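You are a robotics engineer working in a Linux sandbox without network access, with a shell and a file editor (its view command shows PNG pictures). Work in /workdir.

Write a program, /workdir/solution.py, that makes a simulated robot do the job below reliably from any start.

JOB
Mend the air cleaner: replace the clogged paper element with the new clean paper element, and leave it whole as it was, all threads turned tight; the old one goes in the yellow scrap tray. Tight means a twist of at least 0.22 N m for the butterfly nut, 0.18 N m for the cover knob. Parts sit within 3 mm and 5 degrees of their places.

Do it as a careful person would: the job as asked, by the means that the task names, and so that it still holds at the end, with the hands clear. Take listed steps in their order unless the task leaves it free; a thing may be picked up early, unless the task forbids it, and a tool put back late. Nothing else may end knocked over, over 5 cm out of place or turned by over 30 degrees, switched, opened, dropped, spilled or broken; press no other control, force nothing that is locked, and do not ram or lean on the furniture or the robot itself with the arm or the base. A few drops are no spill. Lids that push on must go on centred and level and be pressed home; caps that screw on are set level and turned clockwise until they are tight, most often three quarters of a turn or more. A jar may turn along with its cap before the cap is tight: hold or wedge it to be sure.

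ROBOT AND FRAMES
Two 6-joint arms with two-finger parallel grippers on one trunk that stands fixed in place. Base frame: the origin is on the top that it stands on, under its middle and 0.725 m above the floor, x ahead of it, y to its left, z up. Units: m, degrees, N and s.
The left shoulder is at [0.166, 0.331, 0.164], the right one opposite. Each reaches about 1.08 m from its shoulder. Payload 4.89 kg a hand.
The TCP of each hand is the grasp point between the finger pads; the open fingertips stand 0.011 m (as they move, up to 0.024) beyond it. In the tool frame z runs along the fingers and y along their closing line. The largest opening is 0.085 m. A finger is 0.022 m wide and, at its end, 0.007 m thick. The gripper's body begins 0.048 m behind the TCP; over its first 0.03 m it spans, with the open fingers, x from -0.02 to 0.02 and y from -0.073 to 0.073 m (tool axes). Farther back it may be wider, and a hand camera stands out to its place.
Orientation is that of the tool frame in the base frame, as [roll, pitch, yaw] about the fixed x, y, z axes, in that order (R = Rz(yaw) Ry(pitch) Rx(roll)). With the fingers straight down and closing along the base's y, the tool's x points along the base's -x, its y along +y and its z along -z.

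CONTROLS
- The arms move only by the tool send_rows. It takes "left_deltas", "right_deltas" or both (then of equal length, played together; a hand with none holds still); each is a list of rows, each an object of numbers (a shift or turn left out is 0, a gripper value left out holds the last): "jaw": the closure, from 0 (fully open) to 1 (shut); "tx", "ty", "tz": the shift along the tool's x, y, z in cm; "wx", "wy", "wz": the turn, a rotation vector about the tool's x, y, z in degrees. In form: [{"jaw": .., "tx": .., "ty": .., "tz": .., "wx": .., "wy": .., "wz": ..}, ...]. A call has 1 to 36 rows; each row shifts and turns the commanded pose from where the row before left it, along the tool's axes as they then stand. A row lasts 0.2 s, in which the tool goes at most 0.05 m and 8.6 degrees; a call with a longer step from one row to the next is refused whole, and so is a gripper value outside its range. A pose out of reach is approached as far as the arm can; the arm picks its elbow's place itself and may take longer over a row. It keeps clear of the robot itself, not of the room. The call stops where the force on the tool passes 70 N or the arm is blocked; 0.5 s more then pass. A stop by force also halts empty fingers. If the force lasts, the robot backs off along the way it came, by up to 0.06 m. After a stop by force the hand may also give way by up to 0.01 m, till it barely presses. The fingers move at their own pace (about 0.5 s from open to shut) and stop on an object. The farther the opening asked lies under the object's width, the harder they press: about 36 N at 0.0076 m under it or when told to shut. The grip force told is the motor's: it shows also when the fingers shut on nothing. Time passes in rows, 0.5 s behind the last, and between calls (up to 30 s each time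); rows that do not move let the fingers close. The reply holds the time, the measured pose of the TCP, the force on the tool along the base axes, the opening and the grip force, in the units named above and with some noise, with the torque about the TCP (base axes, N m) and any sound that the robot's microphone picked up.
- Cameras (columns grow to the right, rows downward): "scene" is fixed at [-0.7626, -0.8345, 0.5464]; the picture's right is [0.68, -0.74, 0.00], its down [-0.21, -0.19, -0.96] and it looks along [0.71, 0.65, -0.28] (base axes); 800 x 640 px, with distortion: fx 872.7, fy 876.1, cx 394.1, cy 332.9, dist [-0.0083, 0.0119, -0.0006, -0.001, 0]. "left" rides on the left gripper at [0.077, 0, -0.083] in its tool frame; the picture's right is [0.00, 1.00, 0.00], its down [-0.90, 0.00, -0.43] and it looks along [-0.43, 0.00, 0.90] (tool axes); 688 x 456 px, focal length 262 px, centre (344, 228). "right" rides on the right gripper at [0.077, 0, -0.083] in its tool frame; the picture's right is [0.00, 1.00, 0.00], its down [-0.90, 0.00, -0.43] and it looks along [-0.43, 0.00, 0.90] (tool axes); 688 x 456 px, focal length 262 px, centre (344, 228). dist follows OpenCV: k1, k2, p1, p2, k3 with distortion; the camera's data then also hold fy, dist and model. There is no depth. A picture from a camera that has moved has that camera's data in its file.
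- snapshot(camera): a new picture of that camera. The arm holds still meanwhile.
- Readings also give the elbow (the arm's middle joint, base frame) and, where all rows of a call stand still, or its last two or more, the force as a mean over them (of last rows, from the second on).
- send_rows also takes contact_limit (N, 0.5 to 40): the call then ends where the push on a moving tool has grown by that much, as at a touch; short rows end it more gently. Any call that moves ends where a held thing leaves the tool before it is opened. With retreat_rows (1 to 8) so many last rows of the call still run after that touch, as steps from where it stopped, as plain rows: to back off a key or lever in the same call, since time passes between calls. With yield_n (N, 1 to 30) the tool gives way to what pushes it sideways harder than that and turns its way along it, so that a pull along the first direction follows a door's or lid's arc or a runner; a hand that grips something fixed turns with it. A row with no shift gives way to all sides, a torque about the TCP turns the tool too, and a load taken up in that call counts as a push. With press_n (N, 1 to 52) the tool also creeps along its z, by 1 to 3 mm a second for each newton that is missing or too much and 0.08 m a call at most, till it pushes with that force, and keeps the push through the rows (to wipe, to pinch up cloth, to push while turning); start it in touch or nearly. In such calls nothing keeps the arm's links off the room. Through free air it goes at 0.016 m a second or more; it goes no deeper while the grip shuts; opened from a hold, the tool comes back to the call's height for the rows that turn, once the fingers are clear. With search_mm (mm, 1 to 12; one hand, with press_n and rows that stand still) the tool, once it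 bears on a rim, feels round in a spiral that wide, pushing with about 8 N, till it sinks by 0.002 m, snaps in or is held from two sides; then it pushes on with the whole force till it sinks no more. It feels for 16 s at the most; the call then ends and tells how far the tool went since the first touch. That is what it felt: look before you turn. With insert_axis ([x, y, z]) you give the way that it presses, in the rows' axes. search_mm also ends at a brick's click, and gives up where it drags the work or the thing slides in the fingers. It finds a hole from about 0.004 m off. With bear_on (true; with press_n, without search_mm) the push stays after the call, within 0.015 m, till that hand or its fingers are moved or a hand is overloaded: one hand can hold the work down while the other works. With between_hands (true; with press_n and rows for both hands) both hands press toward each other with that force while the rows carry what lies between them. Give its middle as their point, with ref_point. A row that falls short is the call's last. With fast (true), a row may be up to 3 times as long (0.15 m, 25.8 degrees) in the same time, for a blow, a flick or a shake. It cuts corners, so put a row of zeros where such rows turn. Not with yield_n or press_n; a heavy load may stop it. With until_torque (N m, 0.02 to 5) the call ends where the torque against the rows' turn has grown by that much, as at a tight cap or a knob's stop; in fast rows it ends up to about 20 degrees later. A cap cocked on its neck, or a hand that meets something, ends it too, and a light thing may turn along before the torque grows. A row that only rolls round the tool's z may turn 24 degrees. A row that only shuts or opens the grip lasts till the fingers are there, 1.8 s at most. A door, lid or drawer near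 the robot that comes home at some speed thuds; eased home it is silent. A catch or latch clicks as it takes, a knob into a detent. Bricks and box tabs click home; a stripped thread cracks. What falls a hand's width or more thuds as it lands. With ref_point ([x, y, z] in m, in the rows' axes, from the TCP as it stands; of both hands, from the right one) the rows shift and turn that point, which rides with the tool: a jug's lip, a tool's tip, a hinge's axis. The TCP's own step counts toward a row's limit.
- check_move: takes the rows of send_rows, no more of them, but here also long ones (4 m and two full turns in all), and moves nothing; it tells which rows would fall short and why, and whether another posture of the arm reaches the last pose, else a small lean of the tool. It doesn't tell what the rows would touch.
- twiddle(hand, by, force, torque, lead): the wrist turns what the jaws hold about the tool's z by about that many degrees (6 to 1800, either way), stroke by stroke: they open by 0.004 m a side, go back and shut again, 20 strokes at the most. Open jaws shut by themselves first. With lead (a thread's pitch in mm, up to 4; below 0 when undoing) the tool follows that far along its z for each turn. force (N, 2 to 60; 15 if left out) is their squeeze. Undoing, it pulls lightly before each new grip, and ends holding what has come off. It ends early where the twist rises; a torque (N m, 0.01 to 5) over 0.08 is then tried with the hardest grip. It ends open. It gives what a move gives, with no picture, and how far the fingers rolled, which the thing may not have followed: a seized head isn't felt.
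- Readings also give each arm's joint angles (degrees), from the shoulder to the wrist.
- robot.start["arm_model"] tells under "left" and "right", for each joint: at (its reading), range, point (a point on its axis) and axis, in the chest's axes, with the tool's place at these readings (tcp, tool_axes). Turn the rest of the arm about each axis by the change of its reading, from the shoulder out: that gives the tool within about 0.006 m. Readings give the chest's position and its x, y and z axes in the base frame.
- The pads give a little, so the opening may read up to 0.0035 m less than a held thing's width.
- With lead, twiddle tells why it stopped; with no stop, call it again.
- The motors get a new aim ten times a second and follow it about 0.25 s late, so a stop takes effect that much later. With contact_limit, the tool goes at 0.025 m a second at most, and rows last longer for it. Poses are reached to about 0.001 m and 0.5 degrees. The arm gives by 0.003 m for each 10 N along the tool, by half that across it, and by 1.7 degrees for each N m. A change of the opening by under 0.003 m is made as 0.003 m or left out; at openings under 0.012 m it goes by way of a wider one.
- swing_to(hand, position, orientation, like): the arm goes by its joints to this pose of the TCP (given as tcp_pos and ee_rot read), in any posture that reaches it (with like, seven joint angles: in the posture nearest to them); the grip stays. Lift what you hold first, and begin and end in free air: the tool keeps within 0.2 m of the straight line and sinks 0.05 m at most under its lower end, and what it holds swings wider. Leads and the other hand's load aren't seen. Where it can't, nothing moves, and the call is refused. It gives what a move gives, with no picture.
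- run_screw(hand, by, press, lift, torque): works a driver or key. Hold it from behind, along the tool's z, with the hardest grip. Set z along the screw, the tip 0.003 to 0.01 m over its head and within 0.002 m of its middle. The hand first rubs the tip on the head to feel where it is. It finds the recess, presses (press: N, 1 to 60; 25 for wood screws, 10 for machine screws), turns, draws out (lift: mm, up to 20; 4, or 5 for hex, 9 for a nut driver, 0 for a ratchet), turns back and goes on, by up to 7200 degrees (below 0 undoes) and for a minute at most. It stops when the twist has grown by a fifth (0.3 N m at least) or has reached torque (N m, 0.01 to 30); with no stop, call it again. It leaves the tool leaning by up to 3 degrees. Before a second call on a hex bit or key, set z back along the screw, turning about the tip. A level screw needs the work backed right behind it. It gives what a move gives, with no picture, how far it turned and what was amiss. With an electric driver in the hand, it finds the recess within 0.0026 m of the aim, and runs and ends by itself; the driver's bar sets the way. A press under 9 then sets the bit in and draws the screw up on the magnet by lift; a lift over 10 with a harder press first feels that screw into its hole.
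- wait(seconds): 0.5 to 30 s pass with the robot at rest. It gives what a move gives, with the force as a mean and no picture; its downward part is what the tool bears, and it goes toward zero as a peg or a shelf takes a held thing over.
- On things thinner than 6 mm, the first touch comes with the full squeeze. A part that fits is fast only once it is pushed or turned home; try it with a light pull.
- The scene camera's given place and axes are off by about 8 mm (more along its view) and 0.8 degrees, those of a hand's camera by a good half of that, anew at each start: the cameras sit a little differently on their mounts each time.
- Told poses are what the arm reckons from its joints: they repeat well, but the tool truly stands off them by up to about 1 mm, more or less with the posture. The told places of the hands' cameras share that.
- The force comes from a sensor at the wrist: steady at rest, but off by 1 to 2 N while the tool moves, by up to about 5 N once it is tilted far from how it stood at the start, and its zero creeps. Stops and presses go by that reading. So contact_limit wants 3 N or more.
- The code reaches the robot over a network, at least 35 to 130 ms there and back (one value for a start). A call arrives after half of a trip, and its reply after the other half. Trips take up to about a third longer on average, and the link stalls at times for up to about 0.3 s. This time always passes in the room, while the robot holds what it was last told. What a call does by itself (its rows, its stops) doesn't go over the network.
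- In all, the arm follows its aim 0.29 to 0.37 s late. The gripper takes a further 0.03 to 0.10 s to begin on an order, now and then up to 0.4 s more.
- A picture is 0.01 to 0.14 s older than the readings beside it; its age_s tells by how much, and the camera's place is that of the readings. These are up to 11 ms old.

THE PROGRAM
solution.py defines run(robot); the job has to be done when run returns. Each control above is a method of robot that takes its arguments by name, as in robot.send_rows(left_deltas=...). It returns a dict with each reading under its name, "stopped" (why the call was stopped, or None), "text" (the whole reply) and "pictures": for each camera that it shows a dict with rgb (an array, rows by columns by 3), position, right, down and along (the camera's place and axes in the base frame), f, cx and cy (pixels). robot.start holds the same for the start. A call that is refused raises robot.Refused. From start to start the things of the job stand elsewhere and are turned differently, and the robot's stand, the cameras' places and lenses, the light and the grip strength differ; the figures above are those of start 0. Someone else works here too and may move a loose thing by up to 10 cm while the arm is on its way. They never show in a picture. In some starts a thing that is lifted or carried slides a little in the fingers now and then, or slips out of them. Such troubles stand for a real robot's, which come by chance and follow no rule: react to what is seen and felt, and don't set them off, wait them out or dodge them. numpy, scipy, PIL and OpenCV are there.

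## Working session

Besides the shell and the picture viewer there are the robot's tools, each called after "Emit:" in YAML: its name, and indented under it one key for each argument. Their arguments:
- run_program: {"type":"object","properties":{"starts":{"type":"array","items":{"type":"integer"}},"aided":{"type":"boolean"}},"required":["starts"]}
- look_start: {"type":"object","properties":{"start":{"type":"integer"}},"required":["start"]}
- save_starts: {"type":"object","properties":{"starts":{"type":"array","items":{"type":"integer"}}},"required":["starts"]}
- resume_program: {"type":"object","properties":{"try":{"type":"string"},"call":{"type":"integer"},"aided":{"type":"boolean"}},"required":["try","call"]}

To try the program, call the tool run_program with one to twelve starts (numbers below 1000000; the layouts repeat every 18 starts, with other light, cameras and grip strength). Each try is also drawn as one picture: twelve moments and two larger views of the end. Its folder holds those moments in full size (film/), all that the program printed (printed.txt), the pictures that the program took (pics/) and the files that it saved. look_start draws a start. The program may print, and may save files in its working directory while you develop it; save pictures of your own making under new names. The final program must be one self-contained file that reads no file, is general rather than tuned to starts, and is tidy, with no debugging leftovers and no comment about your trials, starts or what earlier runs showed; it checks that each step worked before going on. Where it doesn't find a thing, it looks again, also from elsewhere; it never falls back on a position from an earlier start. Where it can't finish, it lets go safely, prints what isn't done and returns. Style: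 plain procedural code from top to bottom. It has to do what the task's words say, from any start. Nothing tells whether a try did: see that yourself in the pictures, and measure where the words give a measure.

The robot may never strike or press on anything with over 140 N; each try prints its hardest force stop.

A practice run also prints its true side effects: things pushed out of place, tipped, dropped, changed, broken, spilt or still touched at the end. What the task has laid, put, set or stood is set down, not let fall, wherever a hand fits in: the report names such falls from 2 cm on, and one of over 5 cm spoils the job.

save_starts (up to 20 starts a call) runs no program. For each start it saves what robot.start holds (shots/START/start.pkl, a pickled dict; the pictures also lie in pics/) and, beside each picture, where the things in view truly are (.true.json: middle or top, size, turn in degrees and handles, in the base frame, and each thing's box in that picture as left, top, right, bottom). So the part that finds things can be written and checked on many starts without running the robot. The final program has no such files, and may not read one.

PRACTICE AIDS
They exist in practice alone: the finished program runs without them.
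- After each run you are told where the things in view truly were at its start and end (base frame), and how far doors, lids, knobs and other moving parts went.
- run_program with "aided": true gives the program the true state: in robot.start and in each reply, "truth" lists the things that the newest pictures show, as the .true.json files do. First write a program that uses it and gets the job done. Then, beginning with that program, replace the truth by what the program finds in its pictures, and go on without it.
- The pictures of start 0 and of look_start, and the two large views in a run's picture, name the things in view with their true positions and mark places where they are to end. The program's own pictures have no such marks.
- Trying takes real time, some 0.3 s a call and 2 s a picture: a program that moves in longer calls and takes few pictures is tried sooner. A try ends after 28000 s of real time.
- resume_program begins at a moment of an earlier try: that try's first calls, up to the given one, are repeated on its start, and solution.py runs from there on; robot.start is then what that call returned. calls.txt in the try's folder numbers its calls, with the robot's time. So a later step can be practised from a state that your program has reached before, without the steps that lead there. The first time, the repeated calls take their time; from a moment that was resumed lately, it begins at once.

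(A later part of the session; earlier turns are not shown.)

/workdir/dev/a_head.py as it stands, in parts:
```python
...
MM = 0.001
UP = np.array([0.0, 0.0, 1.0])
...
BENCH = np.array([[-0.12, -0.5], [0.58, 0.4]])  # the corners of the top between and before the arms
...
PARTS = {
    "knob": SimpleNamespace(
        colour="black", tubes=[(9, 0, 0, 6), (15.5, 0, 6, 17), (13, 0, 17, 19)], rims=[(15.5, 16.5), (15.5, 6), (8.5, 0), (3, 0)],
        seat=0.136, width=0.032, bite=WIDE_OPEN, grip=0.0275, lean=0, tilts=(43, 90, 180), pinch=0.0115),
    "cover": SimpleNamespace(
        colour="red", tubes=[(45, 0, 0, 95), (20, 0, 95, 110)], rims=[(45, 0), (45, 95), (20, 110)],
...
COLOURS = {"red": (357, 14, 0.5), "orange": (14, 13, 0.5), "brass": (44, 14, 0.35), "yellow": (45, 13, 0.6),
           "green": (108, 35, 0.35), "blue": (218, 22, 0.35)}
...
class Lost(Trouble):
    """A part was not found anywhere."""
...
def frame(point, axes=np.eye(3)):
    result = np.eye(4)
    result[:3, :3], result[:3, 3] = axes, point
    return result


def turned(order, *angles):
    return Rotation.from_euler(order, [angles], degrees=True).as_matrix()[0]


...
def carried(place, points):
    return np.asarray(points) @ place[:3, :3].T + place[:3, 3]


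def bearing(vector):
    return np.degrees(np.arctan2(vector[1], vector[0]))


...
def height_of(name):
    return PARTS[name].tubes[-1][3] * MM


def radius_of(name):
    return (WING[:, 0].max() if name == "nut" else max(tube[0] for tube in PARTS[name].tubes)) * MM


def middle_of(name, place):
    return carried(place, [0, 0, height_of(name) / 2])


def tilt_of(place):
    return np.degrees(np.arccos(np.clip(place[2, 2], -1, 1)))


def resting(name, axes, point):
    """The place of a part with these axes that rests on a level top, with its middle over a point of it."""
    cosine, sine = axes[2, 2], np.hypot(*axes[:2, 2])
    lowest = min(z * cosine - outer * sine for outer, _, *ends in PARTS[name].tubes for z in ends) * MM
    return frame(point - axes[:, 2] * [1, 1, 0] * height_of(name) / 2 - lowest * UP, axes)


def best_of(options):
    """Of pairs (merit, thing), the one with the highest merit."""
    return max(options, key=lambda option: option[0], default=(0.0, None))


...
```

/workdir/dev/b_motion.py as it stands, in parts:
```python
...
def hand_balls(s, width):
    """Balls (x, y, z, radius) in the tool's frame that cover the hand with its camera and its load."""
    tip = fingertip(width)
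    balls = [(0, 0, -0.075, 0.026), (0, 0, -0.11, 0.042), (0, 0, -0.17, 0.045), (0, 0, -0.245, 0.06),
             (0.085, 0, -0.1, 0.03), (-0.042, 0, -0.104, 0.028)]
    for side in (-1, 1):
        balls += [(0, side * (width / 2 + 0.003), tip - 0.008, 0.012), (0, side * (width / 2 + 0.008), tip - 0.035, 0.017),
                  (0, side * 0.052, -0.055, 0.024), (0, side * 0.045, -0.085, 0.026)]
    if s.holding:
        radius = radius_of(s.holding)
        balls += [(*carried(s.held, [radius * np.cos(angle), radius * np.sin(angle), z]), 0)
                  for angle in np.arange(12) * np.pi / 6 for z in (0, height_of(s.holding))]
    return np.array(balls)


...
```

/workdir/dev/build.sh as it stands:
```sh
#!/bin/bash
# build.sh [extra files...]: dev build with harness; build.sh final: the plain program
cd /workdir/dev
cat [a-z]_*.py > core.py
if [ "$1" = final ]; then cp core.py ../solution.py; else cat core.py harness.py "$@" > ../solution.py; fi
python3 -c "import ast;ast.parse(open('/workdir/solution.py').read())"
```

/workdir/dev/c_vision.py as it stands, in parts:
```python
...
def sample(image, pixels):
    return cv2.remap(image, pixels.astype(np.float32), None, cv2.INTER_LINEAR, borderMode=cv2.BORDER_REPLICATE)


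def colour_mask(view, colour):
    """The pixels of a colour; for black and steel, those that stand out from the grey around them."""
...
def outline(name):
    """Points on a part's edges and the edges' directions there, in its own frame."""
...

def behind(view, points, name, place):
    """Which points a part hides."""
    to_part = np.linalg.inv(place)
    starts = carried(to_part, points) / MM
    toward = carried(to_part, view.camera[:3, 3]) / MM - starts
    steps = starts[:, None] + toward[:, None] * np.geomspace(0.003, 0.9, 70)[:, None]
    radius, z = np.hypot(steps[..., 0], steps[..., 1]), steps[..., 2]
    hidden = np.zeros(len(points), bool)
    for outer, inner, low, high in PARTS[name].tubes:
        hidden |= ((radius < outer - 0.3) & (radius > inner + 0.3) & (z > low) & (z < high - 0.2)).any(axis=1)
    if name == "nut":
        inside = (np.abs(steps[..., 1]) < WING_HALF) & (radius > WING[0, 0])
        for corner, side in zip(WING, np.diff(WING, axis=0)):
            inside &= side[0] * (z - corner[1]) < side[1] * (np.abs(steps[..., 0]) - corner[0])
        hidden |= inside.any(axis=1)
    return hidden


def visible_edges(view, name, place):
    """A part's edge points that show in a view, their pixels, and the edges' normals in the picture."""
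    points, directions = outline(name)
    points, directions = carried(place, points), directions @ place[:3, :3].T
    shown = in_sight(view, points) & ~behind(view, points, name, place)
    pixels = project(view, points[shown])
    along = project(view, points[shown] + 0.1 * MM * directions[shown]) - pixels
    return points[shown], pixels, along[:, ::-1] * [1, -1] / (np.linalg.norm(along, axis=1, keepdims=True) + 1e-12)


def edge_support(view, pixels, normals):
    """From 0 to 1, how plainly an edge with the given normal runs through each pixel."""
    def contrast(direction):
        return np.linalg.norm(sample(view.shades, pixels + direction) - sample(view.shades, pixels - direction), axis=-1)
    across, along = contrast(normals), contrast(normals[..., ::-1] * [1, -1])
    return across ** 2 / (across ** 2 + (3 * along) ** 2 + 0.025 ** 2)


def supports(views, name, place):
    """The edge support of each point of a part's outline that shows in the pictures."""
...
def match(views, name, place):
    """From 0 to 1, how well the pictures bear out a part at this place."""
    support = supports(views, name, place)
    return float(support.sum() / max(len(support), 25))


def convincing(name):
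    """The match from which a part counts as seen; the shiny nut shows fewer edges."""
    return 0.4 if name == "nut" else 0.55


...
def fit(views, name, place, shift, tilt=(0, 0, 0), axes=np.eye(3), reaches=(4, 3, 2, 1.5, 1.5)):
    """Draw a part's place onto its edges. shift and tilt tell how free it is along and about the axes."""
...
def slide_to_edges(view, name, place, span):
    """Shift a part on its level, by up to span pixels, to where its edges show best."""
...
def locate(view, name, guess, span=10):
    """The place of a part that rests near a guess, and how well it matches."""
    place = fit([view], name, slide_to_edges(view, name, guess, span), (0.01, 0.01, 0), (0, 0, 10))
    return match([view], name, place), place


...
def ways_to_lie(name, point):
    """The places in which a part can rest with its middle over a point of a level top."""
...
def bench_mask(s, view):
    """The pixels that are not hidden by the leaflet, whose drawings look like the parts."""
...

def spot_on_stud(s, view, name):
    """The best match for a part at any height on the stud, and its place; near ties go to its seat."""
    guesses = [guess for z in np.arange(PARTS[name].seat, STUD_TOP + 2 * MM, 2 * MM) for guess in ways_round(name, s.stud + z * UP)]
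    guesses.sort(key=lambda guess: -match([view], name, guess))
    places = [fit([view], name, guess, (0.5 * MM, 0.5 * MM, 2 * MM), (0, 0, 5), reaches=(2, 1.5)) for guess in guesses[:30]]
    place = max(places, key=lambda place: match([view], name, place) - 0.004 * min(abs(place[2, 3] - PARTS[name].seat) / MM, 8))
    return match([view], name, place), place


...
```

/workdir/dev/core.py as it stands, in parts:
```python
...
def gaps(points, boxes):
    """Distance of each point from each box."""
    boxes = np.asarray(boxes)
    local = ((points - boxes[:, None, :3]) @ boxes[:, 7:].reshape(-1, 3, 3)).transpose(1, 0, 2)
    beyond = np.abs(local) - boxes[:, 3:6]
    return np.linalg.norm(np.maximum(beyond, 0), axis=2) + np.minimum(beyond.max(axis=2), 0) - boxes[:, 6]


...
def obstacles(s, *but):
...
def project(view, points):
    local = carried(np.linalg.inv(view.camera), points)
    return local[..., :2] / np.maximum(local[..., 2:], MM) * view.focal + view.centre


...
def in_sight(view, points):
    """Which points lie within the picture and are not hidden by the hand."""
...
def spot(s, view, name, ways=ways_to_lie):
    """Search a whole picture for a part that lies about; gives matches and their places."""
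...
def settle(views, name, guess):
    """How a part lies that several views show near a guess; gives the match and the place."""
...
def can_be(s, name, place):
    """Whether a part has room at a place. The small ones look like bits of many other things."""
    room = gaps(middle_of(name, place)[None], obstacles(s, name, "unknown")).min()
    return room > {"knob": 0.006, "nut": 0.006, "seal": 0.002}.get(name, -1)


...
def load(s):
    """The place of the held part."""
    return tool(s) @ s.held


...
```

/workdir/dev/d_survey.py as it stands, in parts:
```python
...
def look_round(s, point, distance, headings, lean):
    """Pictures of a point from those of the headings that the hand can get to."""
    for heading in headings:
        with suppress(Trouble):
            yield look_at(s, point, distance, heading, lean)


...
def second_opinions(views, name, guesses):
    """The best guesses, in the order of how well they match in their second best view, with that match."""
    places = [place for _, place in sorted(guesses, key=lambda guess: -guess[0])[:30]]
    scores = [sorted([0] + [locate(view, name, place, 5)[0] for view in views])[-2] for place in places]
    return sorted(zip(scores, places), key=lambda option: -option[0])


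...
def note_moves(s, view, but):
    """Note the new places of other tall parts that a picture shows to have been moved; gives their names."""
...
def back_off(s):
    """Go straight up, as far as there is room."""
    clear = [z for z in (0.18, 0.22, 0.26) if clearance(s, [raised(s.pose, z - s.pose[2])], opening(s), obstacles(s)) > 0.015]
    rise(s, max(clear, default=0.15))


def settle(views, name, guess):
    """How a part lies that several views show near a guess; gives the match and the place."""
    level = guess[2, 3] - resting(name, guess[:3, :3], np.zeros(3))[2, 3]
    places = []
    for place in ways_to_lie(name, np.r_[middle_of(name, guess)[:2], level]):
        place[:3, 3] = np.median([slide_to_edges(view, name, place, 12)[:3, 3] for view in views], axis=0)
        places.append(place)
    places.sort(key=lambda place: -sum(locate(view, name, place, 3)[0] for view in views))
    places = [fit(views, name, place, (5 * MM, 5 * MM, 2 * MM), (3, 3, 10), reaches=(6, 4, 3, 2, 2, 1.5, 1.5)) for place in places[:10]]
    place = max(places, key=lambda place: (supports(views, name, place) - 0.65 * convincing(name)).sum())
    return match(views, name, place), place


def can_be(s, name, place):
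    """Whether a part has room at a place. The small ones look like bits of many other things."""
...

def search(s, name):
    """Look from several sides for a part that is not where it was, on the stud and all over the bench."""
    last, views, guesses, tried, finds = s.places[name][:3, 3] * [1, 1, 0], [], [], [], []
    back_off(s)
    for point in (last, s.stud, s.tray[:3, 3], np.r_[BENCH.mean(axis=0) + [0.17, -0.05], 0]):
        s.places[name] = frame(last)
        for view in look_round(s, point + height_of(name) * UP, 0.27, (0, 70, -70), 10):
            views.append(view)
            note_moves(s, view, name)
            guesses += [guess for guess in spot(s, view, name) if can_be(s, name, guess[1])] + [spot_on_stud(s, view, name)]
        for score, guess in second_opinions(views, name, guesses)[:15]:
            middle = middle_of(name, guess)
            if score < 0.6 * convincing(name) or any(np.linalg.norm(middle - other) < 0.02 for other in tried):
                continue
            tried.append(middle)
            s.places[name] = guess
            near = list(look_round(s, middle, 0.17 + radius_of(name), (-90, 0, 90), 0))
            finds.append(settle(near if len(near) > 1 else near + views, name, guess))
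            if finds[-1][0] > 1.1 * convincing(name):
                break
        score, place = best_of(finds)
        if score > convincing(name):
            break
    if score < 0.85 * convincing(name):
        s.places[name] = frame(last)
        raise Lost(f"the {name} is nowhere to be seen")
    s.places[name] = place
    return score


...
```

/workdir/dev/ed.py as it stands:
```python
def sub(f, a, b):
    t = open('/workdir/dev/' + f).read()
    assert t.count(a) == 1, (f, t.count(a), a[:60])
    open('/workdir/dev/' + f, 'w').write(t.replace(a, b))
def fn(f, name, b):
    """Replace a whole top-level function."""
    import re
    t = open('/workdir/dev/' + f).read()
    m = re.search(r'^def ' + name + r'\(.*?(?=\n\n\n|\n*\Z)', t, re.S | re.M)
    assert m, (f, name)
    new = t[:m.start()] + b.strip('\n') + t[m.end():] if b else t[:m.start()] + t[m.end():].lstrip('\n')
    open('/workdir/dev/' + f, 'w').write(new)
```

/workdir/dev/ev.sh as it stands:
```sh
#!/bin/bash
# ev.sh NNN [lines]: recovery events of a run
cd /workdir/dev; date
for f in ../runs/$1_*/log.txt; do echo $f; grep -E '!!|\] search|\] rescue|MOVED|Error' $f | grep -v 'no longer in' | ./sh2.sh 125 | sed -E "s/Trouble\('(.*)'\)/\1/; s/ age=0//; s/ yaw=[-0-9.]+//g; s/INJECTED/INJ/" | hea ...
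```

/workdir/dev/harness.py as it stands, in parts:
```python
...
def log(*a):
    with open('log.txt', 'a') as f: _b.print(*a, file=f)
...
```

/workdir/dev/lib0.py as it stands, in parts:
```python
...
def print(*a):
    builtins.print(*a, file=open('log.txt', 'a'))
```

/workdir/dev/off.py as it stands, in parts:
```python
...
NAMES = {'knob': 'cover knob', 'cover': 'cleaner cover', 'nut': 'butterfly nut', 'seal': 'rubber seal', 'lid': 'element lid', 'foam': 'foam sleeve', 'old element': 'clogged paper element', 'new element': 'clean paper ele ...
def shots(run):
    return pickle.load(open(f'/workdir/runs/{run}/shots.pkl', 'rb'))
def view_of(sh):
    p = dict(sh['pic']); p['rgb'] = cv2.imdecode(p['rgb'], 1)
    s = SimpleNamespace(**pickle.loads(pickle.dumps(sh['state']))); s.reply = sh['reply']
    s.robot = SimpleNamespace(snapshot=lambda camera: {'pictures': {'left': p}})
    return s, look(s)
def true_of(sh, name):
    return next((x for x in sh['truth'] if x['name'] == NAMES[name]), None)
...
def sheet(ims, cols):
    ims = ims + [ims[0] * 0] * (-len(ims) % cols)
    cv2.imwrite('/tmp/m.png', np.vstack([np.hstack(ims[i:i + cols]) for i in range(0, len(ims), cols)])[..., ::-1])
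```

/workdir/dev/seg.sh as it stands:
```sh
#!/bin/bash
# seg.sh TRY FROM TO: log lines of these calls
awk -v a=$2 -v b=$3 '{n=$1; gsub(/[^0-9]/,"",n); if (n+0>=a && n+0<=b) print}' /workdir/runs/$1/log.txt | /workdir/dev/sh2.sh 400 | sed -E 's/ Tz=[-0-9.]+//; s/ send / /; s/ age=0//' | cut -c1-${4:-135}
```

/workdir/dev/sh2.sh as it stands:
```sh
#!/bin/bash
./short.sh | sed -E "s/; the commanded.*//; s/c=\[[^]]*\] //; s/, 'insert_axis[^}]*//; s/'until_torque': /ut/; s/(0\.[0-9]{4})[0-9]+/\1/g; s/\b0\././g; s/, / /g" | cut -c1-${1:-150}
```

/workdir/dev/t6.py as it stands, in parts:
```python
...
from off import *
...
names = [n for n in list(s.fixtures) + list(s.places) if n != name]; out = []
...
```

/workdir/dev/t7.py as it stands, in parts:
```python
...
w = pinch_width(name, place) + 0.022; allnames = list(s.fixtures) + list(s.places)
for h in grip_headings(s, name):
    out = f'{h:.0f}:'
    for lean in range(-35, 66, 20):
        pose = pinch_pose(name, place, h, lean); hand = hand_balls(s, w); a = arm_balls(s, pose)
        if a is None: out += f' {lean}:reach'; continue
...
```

Emit:
run_program:
  starts: [16,9,2,13]
  aided: true

```text
start 16: the program ran to its end; ended at 624 s after 349 calls; force stops 0; side effects: none; picture: runs/028_start16/film.png
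truly, at the start (base frame, m): clean paper element middle [0.128, 0.15, 0.026], turned -6.0 degrees; cleaner cover middle [0.02, 0.12, 0.081], turned -90.0 degrees; cover knob middle [0.02, 0.12, 0.146], turned -90.0 degrees; air scrap top [0.17, -0.27, 0.004], turned -90.0 degrees
truly, at the end (base frame, m): clean paper element middle [0.128, 0.15, 0.026], turned -6.0 degrees; cleaner cover middle [0.02, 0.12, 0.081], turned -90.0 degrees; cover knob middle [0.087, 0.091, 0.01], turned -125.0 degrees; air scrap top [0.17, -0.27, 0.004], turned -90.0 degrees; air cleaner leaflet middle [0.333, 0.141, 0.133], turned -100.0 degrees; yellow scrap tray middle [0.17, -0.27, 0.015], turned -90.0 degrees
Trouble: the knob is no longer in the fingers
Trouble: the fingers met something on their way to the knob
Trouble: the knob is nowhere to be seen
Trouble: the knob is nowhere to be seen
Stopped: gave up on the knob.
Not done: take off the knob, take off the cover, take off the nut, take off the seal, take off the lid, take off the foam, throw out the old element, put on the new element, put on the foam, put on the lid, put on the seal, put on the nut, put on the cover, put on the knob, throw out the old element

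start 9: the program ran to its end; ended at 2947 s after 1387 calls; force stops 0; side effects: none; picture: runs/028_start9/film.png
truly, at the start (base frame, m): clean paper element middle [0.122, -0.025, 0.026], turned -77.0 degrees; cleaner cover middle [0.07, 0.12, 0.081], turned -90.0 degrees; cover knob middle [0.07, 0.12, 0.146], turned -90.0 degrees; air scrap top [0.22, -0.27, 0.004], turned -90.0 degrees; air cleaner leaflet middle [0.418, 0.177, 0.133], turned -91.0 degrees
truly, at the end (base frame, m): clean paper element middle [0.13, -0.036, 0.026], turned -81.0 degrees; foam sleeve middle [0.07, 0.12, 0.053], turned -90.0 degrees; element lid middle [0.07, 0.12, 0.085], turned -89.0 degrees; rubber seal middle [0.07, 0.12, 0.096], turned -89.0 degrees; cleaner cover middle [0.4, -0.181, 0.055], turned -78.0 degrees; butterfly nut middle [0.313, 0.126, 0.007], turned -89.0 degrees; cover knob middle [0.179, 0.16, 0.01], turned 94.0 degrees; clogged paper element middle [0.07, 0.12, 0.052], turned -90.0 degrees; air scrap top [0.22, -0.27, 0.004], turned -90.0 degrees; air cleaner leaflet middle [0.418, 0.177, 0.133], turned -91.0 degrees; yellow scrap tray middle [0.22, -0.27, 0.015], turned -90.0 degrees
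Trouble: the knob is no longer in the fingers
Trouble: the nut is no longer in the fingers
Trouble: the nut is not where it should be
Trouble: the nut is no longer in the fingers
Trouble: the nut is not where it should be
Trouble: the nut is no longer in the fingers
Trouble: there is no room to put the nut down
Trouble: the nut is no longer in the fingers
Trouble: there is no room to put the nut down
Trouble: the hand could not be raised: stopped in row 3 (left hand): the held thing left the tool; the commanded pose is now the measured one
Trouble: the nut is not where it should be
Trouble: the nut is no longer in the fingers
Trouble: the nut is no longer in the fingers
Stopped: gave up on the nut.
Not done: take off the nut, take off the seal, take off the lid, take off the foam, throw out the old element, put on the new element, put on the foam, put on the lid, put on the seal, put on the nut, put on the cover, put on the knob, throw out the old element

start 2: the program ran to its end; ended at 1149 s after 611 calls; force stops 0; side effects: none; picture: runs/028_start2/film.png
truly, at the start (base frame, m): clean paper element middle [0.118, -0.015, 0.026], turned 137.0 degrees; cleaner cover middle [0.07, 0.12, 0.081], turned -90.0 degrees; cover knob middle [0.07, 0.12, 0.146], turned -90.0 degrees; air scrap top [0.22, -0.27, 0.004], turned -90.0 degrees; air cleaner leaflet middle [0.426, 0.208, 0.133], turned -88.0 degrees
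truly, at the end (base frame, m): clean paper element middle [0.116, -0.016, 0.026], turned 138.0 degrees; foam sleeve middle [0.07, 0.12, 0.053], turned -90.0 degrees; element lid middle [0.07, 0.12, 0.085], turned -89.0 degrees; rubber seal middle [0.07, 0.12, 0.095], turned -89.0 degrees; cleaner cover middle [0.38, -0.141, 0.055], turned -169.0 degrees; butterfly nut middle [0.155, 0.056, 0.007], turned -160.0 degrees; cover knob middle [0.179, 0.159, 0.01], turned 136.0 degrees; air cleaner leaflet middle [0.426, 0.208, 0.133], turned -88.0 degrees
Trouble: the knob is no longer in the fingers
Trouble: the cover is no longer in the fingers
Trouble: the cover is not where it should be
Trouble: the nut is no longer in the fingers
Trouble: there is no room to put the nut down
Trouble: there is no room to put the nut down
Trouble: there is no room to put the nut down
Trouble: there is no room to put the nut down
Trouble: there is no room to put the nut down
Trouble: there is no room to put the nut down
Trouble: there is no room to put the nut down
Trouble: there is no room to put the nut down
Trouble: there is no room to put the nut down
Trouble: there is no room to put the nut down
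Trouble: there is no room to put the nut down
Stopped: gave up on the nut.
Not done: take off the nut, take off the seal, take off the lid, take off the foam, throw out the old element, put on the new element, put on the foam, put on the lid, put on the seal, put on the nut, put on the cover, put on the knob, throw out the old element

start 13: the program ran to its end; ended at 628 s after 403 calls; force stops 0; side effects: none; picture: runs/028_start13/film.png
truly, at the start (base frame, m): clean paper element middle [0.122, 0.213, 0.026], turned 164.0 degrees; cleaner cover middle [0.02, 0.17, 0.081], turned -90.0 degrees; cover knob middle [0.02, 0.17, 0.146], turned -90.0 degrees; air scrap top [0.17, -0.22, 0.004], turned -90.0 degrees
truly, at the end (base frame, m): clean paper element middle [0.122, 0.213, 0.026], turned 164.0 degrees; foam sleeve middle [0.02, 0.17, 0.053], turned -90.0 degrees; element lid middle [0.02, 0.17, 0.085], turned -90.0 degrees; rubber seal middle [0.02, 0.17, 0.095], turned -90.0 degrees; cleaner cover middle [0.484, -0.183, 0.045], turned -109.0 degrees; butterfly nut middle [0.02, 0.17, 0.108], turned -90.0 degrees; cover knob middle [0.12, 0.1, 0.01], turned 24.0 degrees; air scrap top [0.17, -0.22, 0.004], turned -90.0 degrees; yellow scrap tray middle [0.17, -0.22, 0.015], turned -90.0 degrees
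Trouble: the knob is no longer in the fingers
Trouble: the cover is no longer in the fingers
Trouble: there is no clear way for the hand
Trouble: there is no clear way for the hand
Trouble: there is no clear way for the hand
Trouble: there is no clear way for the hand
Trouble: there is no clear way for the hand
Trouble: there is no clear way for the hand
Trouble: there is no clear way for the hand
Trouble: there is no clear way for the hand
Trouble: there is no clear way for the hand
Trouble: there is no clear way for the hand
Trouble: there is no clear way for the hand
Stopped: gave up on the cover.
Not done: take off the cover, take off the nut, take off the seal, take off the lid, take off the foam, throw out the old element, put on the new element, put on the foam, put on the lid, put on the seal, put on the nut, put on the cover, put on the knob, throw out the old element
```

```bash
cd /workdir/dev; ./build.sh; ./ev.sh 028 16 | cut -c1-105; ./seg.sh 028_start2 355 400 120 | grep -A9 'search nut' | tail -9
```

```text
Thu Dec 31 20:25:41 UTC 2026
../runs/028_start13/log.txt
[131] !! INJ slip of knob at [.1182 .1011 .1141]
[151] search knob -> .7104 tilt=1.6 err=[-.2 -.2 -.7] true tilt=0
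[181] !! INJ slip of cover at [.361 -.1398 .1471]
[201] search cover -> .7084 tilt=89.5 err=[ . -1.1 .3] true tilt=90
[202] !! rescue cover: there is no clear way for the hand
[221] search cover -> .7624 tilt=89.3 err=[ .1 -.7 .3] true tilt=90
[222] !! rescue cover: there is no clear way for the hand
[241] search cover -> .7667 tilt=89.2 err=[ .1 -.8 .2] true tilt=90
[242] !! rescue cover: there is no clear way for the hand
[261] search cover -> .7654 tilt=89.1 err=[-.1 -.5 .3] true tilt=90
[262] !! rescue cover: there is no clear way for the hand
[281] search cover -> .7386 tilt=89.4 err=[ . -.9 .3] true tilt=90
[282] !! rescue cover: there is no clear way for the hand
[301] search cover -> .7522 tilt=89.3 err=[ .1 -1. .1] true tilt=90
[302] !! rescue cover: there is no clear way for the hand
[321] search cover -> .7539 tilt=89.3 err=[-.1 -.8 .2] true tilt=90
../runs/028_start16/log.txt
[131] !! INJ slip of knob at [.1033 .0841 .1726]
[151] search knob -> .6509 tilt=5.0 err=[-.3 -.6 -.3] true tilt=0
[158] !! rescue knob: the fingers met something on their way to the knob
[258] !! search knob: Lost('the knob is nowhere to be seen')
[348] !! search knob: Lost('the knob is nowhere to be seen')
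../runs/028_start2/log.txt
[131] !! INJ slip of knob at [.1803 .1582 .0566]
[151] search knob -> .7363 tilt=.9 err=[-1. .3 -1.1] true tilt=0
[181] !! INJ slip of cover at [.2388 -.0217 .1481]
[237] search cover -> .4936 tilt=87.0 err=[ .2 -.3 -4.2] true tilt=86
[257] !! find cover: the cover is not where it should be
[276] search cover -> .7964 tilt=.0 err=[-1.1 .6 -.2] true tilt=0
[406] !! INJ slip of nut at [.1573 .1039 .0832]
[516] search nut -> .3683 tilt=96.7 err=[ -21.7 -102.5 54. ] true tilt=90
[524] !! rescue nut: there is no room to put the nut down
[562] search nut -> .4993 tilt=98.3 err=[ -27.4 -106.7 52.2] true tilt=90
[570] !! rescue nut: there is no room to put the nut down
[590] search nut -> .4609 tilt=90.1 err=[-.3 1. .9] true tilt=90
[600] !! rescue nut: there is no room to put the nut down
[601] !! take_off nut: there is no room to put the nut down
[602] !! take_off nut: there is no room to put the nut down
[603] !! take_off nut: there is no room to put the nut down
../runs/028_start9/log.txt
[131] !! INJ slip of knob at [.1792 .1599 .1143]
[151] search knob -> .7589 tilt=.6 err=[ .3 .2 -1.1] true tilt=0
[299] !! INJ slip of nut at [.1398 .1071 .1738]
[436] search nut -> .3493 tilt=98.9 err=[ -37.2 -338.1 5.5] true tilt=132
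[441] !! find nut: the nut is not where it should be
[541] search nut -> .4061 tilt=95.6 err=[-198.7 -132.9 49.6] true tilt=132 age=7
[616] search nut -> .4108 tilt=83.1 err=[-219.8 -128.8 52.2] true tilt=132
[621] !! find nut: the nut is not where it should be
[676] search nut -> .5043 tilt=97.5 err=[-204.8 -139.2 54.7] true tilt=132
[811] search nut -> .3769 tilt=100.6 err=[-175.4 -160.1 49.1] true tilt=132 age=1
[819] !! rescue nut: there is no room to put the nut down
[965] search nut -> .3555 tilt=91.2 err=[-179.9 -145.3 54.9] true tilt=132
[1094] search nut -> .3624 tilt=78.1 err=[-184.3 -128.9 50.8] true tilt=132
[1102] MOVED clean paper element [.123 -.024 .026] yaw -77.0 (call 1101) -> [.129 -.035 .025] yaw -82.0 t
[1102] !! rescue nut: there is no room to put the nut down
[1104] !! search nut: Trouble('the hand could not be raised: stopped in row 3 (left hand): the held thing
```

```bash
cd /workdir/dev
cat > t8.py <<'E'
"""t8.py [TRY lo hi name]...: crops and spot results around the true place."""
from off import *
A = sys.argv[1:]; rows = []
for run, lo, hi, name in zip(A[::4], A[1::4], A[2::4], A[3::4]):
    S = [sh for sh in shots(run) if int(lo) <= sh['n'] <= int(hi)]; P = np.array(next(filter(None, (true_of(sh, name) for sh in S[::-1])))['centre']); ims = []; out = f'{run} {P}:'
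    for sh in S:
        s, v = view_of(sh)
        if not in_sight(v, P[None])[0]: continue
        f = [g for g in spot(s, v, name) if np.linalg.norm(middle_of(name, g[1]) - P) < .02]; sc, pl = best_of(f)
        out += f" {sh['n']}:{sc:.2f}" + ('' if pl is None else f"/{tilt_of(pl):.0f}{'' if can_be(s, name, pl) else 'X'}")
        if len(ims) < 6: ims.append(cv2.resize(cv2.getRectSubPix(np.uint8(np.clip(v.rgb, 0, 1) ** .7 * 255), (90, 90), tuple(project(v, P))), None, fx=2, fy=2, interpolation=cv2.INTER_CUBIC))
        if len(ims) == 6: break
    print(out); rows += ims + [ims[0] * 0] * (6 - len(ims))
sheet(rows, 6)
E
python3 t8.py 028_start2 408 516 nut 028_start9 301 436 nut 028_start16 160 258 knob
```

```text
028_start2 [0.133 0.106 0.008]: 411:0.00 414:0.00 417:0.00 423:0.00 426:0.00 429:0.00
028_start9 [0.313 0.126 0.007]: 310:0.00 313:0.00 319:0.00 325:0.00 334:0.00 343:0.74/132X
028_start16 [0.087 0.091 0.01 ]: 162:0.55/0 165:0.59/0 168:0.00 171:0.00 174:0.00 177:0.00
```

View /tmp/m.png

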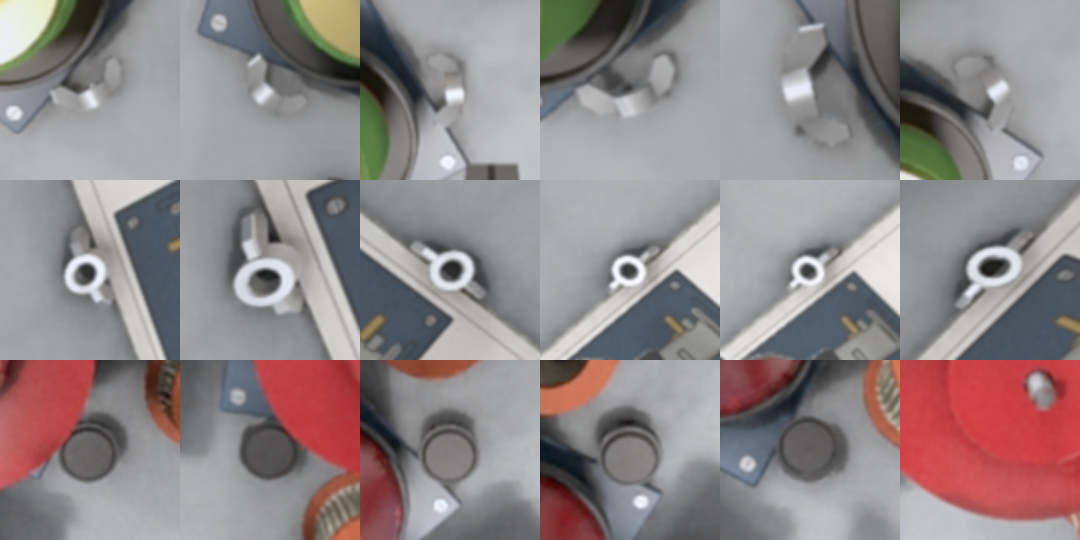

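```bash
cd /workdir/dev; cat > eps.py <<'E'
"""Collect search episodes with truth into /tmp/eps.pkl: (run, first call, name, true centre, true tilt, shots)."""
from off import *
import re
eps = []
for f in sorted(glob.glob('/workdir/runs/0[2-9]*/log.txt')):
    run = f.split('/')[3]; begin_at = None; S = None; seen = []
    for l in open(f):
        m = re.match(r'\[(\d+)\] (!! )?(\w+) (.*)', l)
        if not m: continue
        if m[3] == 'search':
            name = next(n for n in NAMES if m[4].startswith(n)); S = S or shots(run)
            sh = [x for x in S if begin_at < x['n'] <= int(m[1])]; t = next(filter(None, (true_of(x, name) for x in sh)), None)
            if t and len(sh) > 2 and not any(np.linalg.norm(np.subtract(t['centre'], o)) < .004 for o in seen):
                seen.append(t['centre']); eps.append((run, begin_at, name, np.array(t['centre']), t['tilt'], sh))
        begin_at = int(m[1])
pickle.dump(eps, open('/tmp/eps.pkl', 'wb'))
import collections; print(collections.Counter((e[2], e[4]) for e in eps))
E
python3 eps.py; cat > /tmp/e.py <<'E'
import sys; sys.path.insert(0,'/workdir/dev')
from ed import *
sub('c_vision.py', '''def behind(view, points, name, place):
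    """Which points a part hides."""''', '''def behind(eye, points, name, place):
    """Which points a part hides from an eye."""''')
sub('c_vision.py', "toward = carried(to_part, view.camera[:3, 3]) / MM - starts", "toward = carried(to_part, eye) / MM - starts")
fn('c_vision.py', 'visible_edges', '''
def project_edges(view, points, directions):
    """The pixels of points on edges, and the edges' normals in the picture."""
    pixels = project(view, points)
    along = project(view, points + 0.1 * MM * directions) - pixels
    return pixels, along[..., ::-1] * [1, -1] / (np.linalg.norm(along, axis=-1, keepdims=True) + 1e-12)


def visible_edges(view, name, place):
    """A part's edge points that show in a view, with their pixels and normals."""
    points, directions = outline(name)
    points, directions = carried(place, points), directions @ place[:3, :3].T
    shown = in_sight(view, points) & ~behind(view.camera[:3, 3], points, name, place)
    return points[shown], *project_edges(view, points[shown], directions[shown])
''')
sub('c_vision.py', '''def spot_on_stud(''', '''def scan(s, views, name, point):
    """Try a small part in every way it can lie, all over the bench round a point; gives the likeliest places."""
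    grid = point * [1, 1, 0] + np.mgrid[-220:220, -220:220, :1][..., 0].transpose(1, 2, 0) * MM
    shown = [in_sight(view, grid.reshape(-1, 3)).reshape(440, 440) * sample(bench_mask(s, view), project(view, grid)) for view in views]

    @cache
    def layer(height, angle):
        edges = grid + height * UP, turned("Z", angle)[:, 0]
        total = sum(cv2.dilate(edge_support(view, *project_edges(view, *edges)), None) * mask for view, mask in zip(views, shown))
        return total / np.maximum(sum(shown), 2) - 0.5 * cv2.blur(total / np.maximum(sum(shown), 2), (11, 11))

    def scores(place):
        points, directions = carried(place, outline(name)[0]), outline(name)[1] @ place[:3, :3].T
        top = ~behind(0.3 * UP, points, name, place) & (np.abs(directions[:, 2]) < 0.8)
        cells = np.c_[points / [MM, MM, 3 * MM] + [20, 20, 0], bearing(directions.T) / 22.5][top].round().astype(int)
        return sum(layer(z * 3 * MM, angle % 8 * 22.5)[x:x + 400, y:y + 400] for x, y, z, angle in cells) / (len(cells) + 20)

    places = ways_to_lie(name, np.zeros(3))
    maps = np.array([scores(place) for place in places])
    best = maps.max(axis=0)
    peaks = sorted(np.argwhere(best == cv2.dilate(best, np.ones((25, 25)))), key=lambda cell: -best[tuple(cell)])
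    return [(best[x, y], frame(grid[x + 20, y + 20]) @ places[maps[:, x, y].argmax()]) for x, y in peaks[:60]]


def spot_on_stud(''')
E
python3 /tmp/e.py; ./build.sh; cat > t9.py <<'E'
from off import *
from multiprocessing import Pool
eps = [e for e in pickle.load(open('/tmp/eps.pkl', 'rb')) if e[2] in ('nut', 'knob', 'seal') and e[3][2] < .03]
def go(i):
    run, n, name, P, tilt, sh = eps[i]; V = [view_of(x) for x in sh[:3]]; s = V[0][0]; V = [v for _, v in V]; t = time.process_time()
    F = [(a, p) for a, p in scan(s, V, name, s.places[name][:3, 3]) if gaps(middle_of(name, p)[None], obstacles(s, name, 'unknown', 'leaflet')).min() > 0.002]
    hit = [k for k, (a, p) in enumerate(F) if np.linalg.norm(middle_of(name, p) - P) < .012]; k = hit[0] if hit else -1
    a, p = next(f for j, f in enumerate(F) if j not in hit)
    return f"{run[:3]}_{run[9:]} {n} {name} t{tilt}: rank {k} {F[k][0]:.2f} t{tilt_of(F[k][1]):.0f} | other {a:.2f} {np.round(p[:2,3]*100)} {time.process_time() - t:.0f}s"
if __name__ == '__main__':
    cv2.setNumThreads(1)
    for o in Pool(2).map(go, range(len(eps))): print(o)
E
python3 t9.py
```

```text
Counter({('lid', 0): 9, ('knob', 0): 9, ('foam', 0): 3, ('old element', 0): 3, ('seal', 0): 3, ('cover', 0): 3, ('nut', 0): 3, ('nut', 132): 2, ('knob', 180): 2, ('nut', 90): 2, ('seal', 90): 2, ('cover', 90): 2, ('knob', 35): 1, ('seal', 16): 1, ('knob', 90): 1, ('cover', 86): 1})multiprocessing.pool.RemoteTraceback: 
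"""
Traceback (most recent call last):
  File "/workdir/dev/t9.py", line 6, in go
    F = [(a, p) for a, p in scan(s, V, name, s.places[name][:3, 3]) if gaps(middle_of(name, p)[None], obstacles(s, name, 'unknown', 'leaflet')).min() > 0.002]
                            ~~~~^^^^^^^^^^^^^^^^^^^^^^^^^^^^^^^^^^^
  File "/workdir/dev/core.py", line 718, in scan
    maps = np.array([scores(place) for place in places])
                     ~~~~~~^^^^^^^
  File "/workdir/dev/core.py", line 715, in scores
    return sum(layer(z * 3 * MM, angle % 8 * 22.5)[x:x + 400, y:y + 400] for x, y, z, angle in cells) / (len(cells) + 20)
           ~~~^^^^^^^^^^^^^^^^^^^^^^^^^^^^^^^^^^^^^^^^^^^^^^^^^^^^^^^^^^^^^^^^^^^^^^^^^^^^^^^^^^^^^^^
ValueError: operands could not be broadcast together with shapes (400,400) (399,400) 
"""

The above exception was the direct cause of the following exception:

Traceback (most recent call last):
  File "/workdir/dev/t9.py", line 12, in <module>
    for o in Pool(2).map(go, range(len(eps))): print(o)
             ~~~~~~~~~~~^^^^^^^^^^^^^^^^^^^^^
ValueError: operands could not be broadcast together with shapes (400,400) (399,400) 
```

```bash
cd /workdir/dev; sed -i 's/\[20, 20, 0\]/[25, 25, 0]/; s/\[x:x + 400, y:y + 400\]/[x:x - 50, y:y - 50]/; s/grid\[x + 20, y + 20\]/grid[x + 25, y + 25]/' c_vision.py; ./build.sh; python3 t9.py 2>&1 | tail -30
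```

```text
021_11 134 knob t0: rank 0 0.39 t0 | other 0.28 [26. 21.] 8s
021_11 601 nut t132: rank 0 0.38 t132 | other 0.28 [ 17. -23.] 6s
021_15 132 knob t180: rank 0 0.45 t43 | other 0.39 [-10.  -2.] 8s
021_3 286 seal t0: rank 0 0.48 t0 | other 0.39 [26.  8.] 4s
021_5 132 knob t0: rank 1 0.38 t43 | other 0.38 [28. 18.] 8s
021_5 300 nut t90: rank 0 0.44 t90 | other 0.34 [17.  4.] 7s
022_10 210 knob t180: rank 0 0.42 t180 | other 0.24 [ 9. -7.] 8s
022_11 132 knob t0: rank 0 0.39 t0 | other 0.27 [26. 23.] 6s
022_11 295 knob t35: rank 0 0.41 t43 | other 0.30 [26. 18.] 6s
022_11 331 knob t0: rank 0 0.38 t0 | other 0.30 [26. 23.] 6s
022_15 544 seal t90: rank 4 0.30 t90 | other 0.31 [29. 22.] 4s
022_15 707 seal t0: rank 0 0.48 t0 | other 0.36 [29. 21.] 4s
022_3 298 nut t0: rank 0 0.53 t0 | other 0.25 [ 8. 23.] 6s
022_3 334 nut t0: rank 0 0.52 t0 | other 0.28 [16. 12.] 6s
022_3 393 seal t90: rank -1 0.16 t90 | other 0.30 [23. 15.] 4s
022_5 168 knob t90: rank 0 0.33 t43 | other 0.29 [ 30. -17.] 7s
022_5 286 knob t0: rank 0 0.37 t0 | other 0.34 [ 30. -12.] 6s
022_5 485 nut t0: rank 0 0.51 t0 | other 0.34 [17.  4.] 6s
022_5 535 seal t0: rank 0 0.45 t0 | other 0.31 [14. 13.] 4s
028_13 132 knob t0: rank 0 0.39 t0 | other 0.30 [28. 13.] 7s
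028_16 132 knob t0: rank 0 0.37 t0 | other 0.29 [22.  3.] 6s
028_2 132 knob t0: rank 0 0.38 t0 | other 0.32 [33. 10.] 6s
028_2 407 nut t90: rank 0 0.39 t90 | other 0.31 [8. 0.] 6s
028_9 132 knob t0: rank 0 0.39 t0 | other 0.33 [32. 10.] 7s
028_9 300 nut t132: rank 0 0.37 t132 | other 0.31 [9. 0.] 7s
```

```bash
cd /workdir/dev
cat > t10.py <<'E'
from off import *
from multiprocessing import Pool
import itertools
eps = [e for e in pickle.load(open('/tmp/eps.pkl', 'rb')) if e[2] in ('nut', 'knob', 'seal')]; jobs = []
for run, n, name, P, tilt, sh in eps:
    for key, g in itertools.groupby(sh, key=lambda x: tuple(x['state']['places'][name].ravel())):
        g = list(g)[:3]
        if key != tuple(sh[0]['state']['places'][name].ravel()) and len(g) > 1: jobs.append((run, name, P, tilt, g))
def go(i):
    run, name, P, tilt, g = jobs[i]; V = [view_of(x)[1] for x in g]
    sc, pl = settle(V, name, g[0]['state']['places'][name])
    cl = np.mean([match(V, name, frame(turned('Z', a)[:, 0] * r * MM) @ pl) for a, r in zip(range(0, 360, 30), [4, 8] * 6)])
    return name, bool(np.linalg.norm(middle_of(name, pl) - P) < .01), match(V, name, pl), cl, tilt, tilt_of(pl), len(V), pl[2, 3]
if __name__ == '__main__':
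    cv2.setNumThreads(1); R = Pool(2).map(go, range(len(jobs)))
    for name in ('nut', 'knob', 'seal'):
        for ok in (True, False): print(name, ok, ' '.join(f"{r[2]*100:.0f}-{r[3]*100:.0f}" + (f"(t{r[4]}/{r[5]:.0f})" if ok else '^' * int(r[7] > .03)) for r in sorted(R, key=lambda r: r[3] - r[2]) if r[:2] == (name, ok)))
E
time python3 t10.py
```

```text
nut True 56-18(t0/1) 51-18(t0/2) 49-17(t132/133) 50-19(t0/1)
nut False 37-19^ 36-19^ 33-18^ 33-19^ 35-22^ 30-18^ 27-15 31-19^ 28-17 26-14 35-24 28-19^ 31-22^ 22-14 26-17^ 29-21^ 24-16^ 26-19 23-16^ 19-13^ 24-19^ 23-18^ 12-8 23-20 27-24
knob True 76-25(t0/1) 74-26(t0/1) 71-24(t0/2) 73-27(t0/0) 67-21(t35/40) 72-26(t0/1) 64-19(t180/178) 65-23(t0/1) 67-26(t0/3) 65-25(t0/1) 65-29(t0/5) 52-17(t90/88)
knob False 41-20^ 46-26 35-16^ 45-27 39-23 36-22 37-24^ 36-26 41-31 37-29 30-22 15-13 6-5^
seal True 80-21(t0/2) 79-22(t0/2) 74-18(t0/2) 66-23(t90/90) 60-20(t16/7) 63-24(t90/91)
seal False 53-28 44-23 33-20 37-25 15-9
real	1m31.380s
user	2m51.129s
sys	0m1.017s
```

```bash
cd /workdir/dev; cat > /tmp/e.py <<'E'
import sys; sys.path.insert(0,'/workdir/dev')
from ed import *
sub('b_motion.py', """        radius = radius_of(s.holding)
        balls += [(*carried(s.held, [radius * np.cos(angle), radius * np.sin(angle), z]), 0)
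                  for angle in np.arange(12) * np.pi / 6 for z in (0, height_of(s.holding))]
""", """        balls += [(*point, 0) for point in carried(s.held, outline(s.holding)[0][::7])]
""")
fn('c_vision.py', 'scan', '''
def scan(s, views, name, point):
    """Try a small part in every way it can lie, all over the bench round a point; gives places, the likeliest first."""
    grid, masks = point * [1, 1, 0] + np.mgrid[-220:220, -220:220, :1][..., 0].transpose(1, 2, 0) * MM, []
    for view in views:
        mask = bench_mask(s, view)
        if PARTS[name].colour in COLOURS:
            mask &= cv2.dilate(colour_mask(view, PARTS[name].colour), np.ones((7, 7)))
        masks.append(sample(mask, project(view, grid)) * in_sight(view, grid.reshape(-1, 3)).reshape(grid.shape[:2]))

    @cache
    def layer(height, angle):
        edges = grid + height * UP, turned("Z", angle)[:, 0]
        support = sum(cv2.dilate(edge_support(view, *project_edges(view, *edges)), None) * mask for view, mask in zip(views, masks))
        return np.float32((support - 0.5 * cv2.blur(support, (11, 11))) / np.maximum(sum(masks), 2))

    places, maps = ways_to_lie(name, np.zeros(3)), []
    for place in places:
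        points, directions = carried(place, outline(name)[0]), outline(name)[1] @ place[:3, :3].T
        top = ~behind(0.3 * UP, points, name, place) & (np.abs(directions[:, 2]) < 0.8)
        cells = np.c_[points / [MM, MM, 3 * MM] + [25, 25, 0], bearing(directions.T) / 22.5][top].round().astype(int)
        maps.append(sum(layer(z * 3 * MM, angle % 8 * 22.5)[x:x - 50, y:y - 50] for x, y, z, angle in cells) / (len(cells) + 20))
    best, way = np.max(maps, axis=0), np.argmax(maps, axis=0)
    peaks = np.argwhere((best == cv2.dilate(best, np.ones((25, 25)))) & (best > 0.2))
    return [frame(grid[x + 25, y + 25]) @ places[way[x, y]] for x, y in sorted(peaks, key=lambda cell: -best[tuple(cell)])]
''')
fn('d_survey.py', 'settle', '''
def settle(views, name, guess):
    """How a part lies that several views show near a guess; gives how much better it matches there than beside, and the place."""
    level = guess[2, 3] - resting(name, guess[:3, :3], np.zeros(3))[2, 3]
    places = []
    for place in ways_to_lie(name, np.r_[middle_of(name, guess)[:2], level]):
        place[:3, 3] = np.median([slide_to_edges(view, name, place, 12)[:3, 3] for view in views], axis=0)
        places.append(place)
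    places.sort(key=lambda place: -sum(locate(view, name, place, 3)[0] for view in views))
    places = [fit(views, name, place, (5 * MM, 5 * MM, 2 * MM), (3, 3, 10), reaches=(6, 4, 3, 2, 2, 1.5, 1.5)) for place in places[:10]]
    place = max(places, key=lambda place: (supports(views, name, place) - 0.65 * convincing(name)).sum())
    beside = [frame(turned("Z", angle)[:, 0] * by * MM) @ place for angle, by in zip(range(0, 360, 30), [4, 8] * 6)]
    return match(views, name, place) - np.mean([match(views, name, other) for other in beside]), place
''')
fn('d_survey.py', 'can_be', '''
def leads(s, name, point, views, earlier):
    """Places where new pictures of a point may show a part, the likeliest first."""
    guesses = [guess for view in views for guess in spot(s, view, name)]
    if views and radius_of(name) < 0.02:
        boxes = obstacles(s, name, "unknown", "leaflet")

        def has_room(place):
            return gaps(middle_of(name, place)[None], boxes).min() > 2 * MM

        guesses = [guess for guess in guesses if has_room(guess[1])]
        guesses += [(1, place) for place in scan(s, views, name, point) if has_room(place)][:2]
    guesses += [(1, spot_on_stud(s, view, name)[1]) for view in views]
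    return [place for score, place in second_opinions(earlier + views, name, guesses) if score > 0.6 * convincing(name)]
''')
fn('d_survey.py', 'search', '''
def search(s, name):
    """Look from several sides for a part that is not where it was, on the stud and all over the bench."""
    last, views, tried, finds = s.places[name][:3, 3] * [1, 1, 0], [], [], []
    back_off(s)
    for point in (last, s.stud, s.tray[:3, 3], np.r_[BENCH.mean(axis=0) + [0.17, -0.05], 0]):
        s.places[name] = frame(last)
        around = list(look_round(s, point + height_of(name) * UP, 0.27, (0, 70, -70), 10))
        for view in around:
            note_moves(s, view, name)
        for guess in leads(s, name, point, around, views):
            middle = middle_of(name, guess)
            if all(np.linalg.norm(middle - other) > 0.7 * radius_of(name) for other in tried):
                tried.append(middle)
                s.places[name] = guess
                near = list(look_round(s, middle, 0.17 + radius_of(name), (-90, 0, 90), 0))
                finds.append(settle(near if len(near) > 1 else near + around, name, guess))
                score, s.places[name] = best_of(finds)
                if score > 0.3:
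                    return score
        views += around
    score, s.places[name] = best_of([(0.24, frame(last))] + finds)
    if score <= 0.24:
        raise Lost(f"the {name} is nowhere to be seen")
    return score
''')
E
python3 /tmp/e.py; ./build.sh; sed -i 's/^w = pinch_width.*allnames/allnames/; s/pose = pinch_pose(name, place, h, lean); hand = hand_balls(s, w)/pose, w = pinch(name, place, h, lean); hand = hand_balls(s, w + PLAY)/; s/for h in grip_headings(s, name):/for h in grip_headings(s, name)[::1 + len(grip_headings(s, name)) \/\/ 9]:/' t7.py; python3 t7.py 028_start13 201 cover;  python3 t6.py 028_start16 157 knob .05; ./seg.sh 028_start16 152 158
```

```text
(201, 'take_off', 'cover') {'cover': [0.431, -0.168], 'new element': [0.122, 0.213], 'knob': [0.12, 0.101]} axis -17.0 leaflet [0.3944 0.2097] tray [ 0.1717 -0.2198]
-17: -35:reach -15:reach 5:reach 25:reach 45:-76,leafl,b17 65:reach
163: -35:-58,leafl,b17 -15:5,beyon,b5 5:-56,beyon,b17 25:-136,beyon,b17 45:reach 65:reach
156 [  0.0908   0.0914   0.0402  13.4994 -25.    ] 0.0461
(-1, 'new element', 7, array([0.089, 0.123, 0.052, 0.017]))
(0, 'stud', 6, array([0.079, 0.115, 0.028, 0.012]))
(5, 'cover', 6, array([0.079, 0.115, 0.028, 0.012]))
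(13, 'base plate', 6, array([0.079, 0.115, 0.028, 0.012]))
lowest 0.016 6 hand balls 14
leaflet (array([0.3302, 0.1436]), np.float64(0.21), np.float64(-100.5))
 .152 jaw .0320 p=[.115 .0366 .1191] y=118.6 F=[-1.3 -3.2 -.9] o=.032 g=.0 
 .154 p=[.0908 .0916 .0905] y=13.4 F=[-1.3 -.9 .2] o=.032 g=.2 
 .155 jaw .0460 p=[.0908 .0916 .0905] y=13.4 F=[-1.2 -.7 .2] o=.0461 g=.0 
[156] find knob -> tilt=5.0 yaw=-1 err=[-.2 .2 -.3] true tilt=0 yaw=-125.0
 .157 p=[.0908 .0916 .0905] y=12.2 F=[-1.0 -1.3 .4] o=.0461 g=.0 
 .158 {cl6} p=[.0916 .0919 .0487] y=12.2 F=[-.7 -.8 1.0] o=.0461 g=.0 STOP touch
[158] !! rescue knob: Trouble('the fingers met something on their way to the knob')
```

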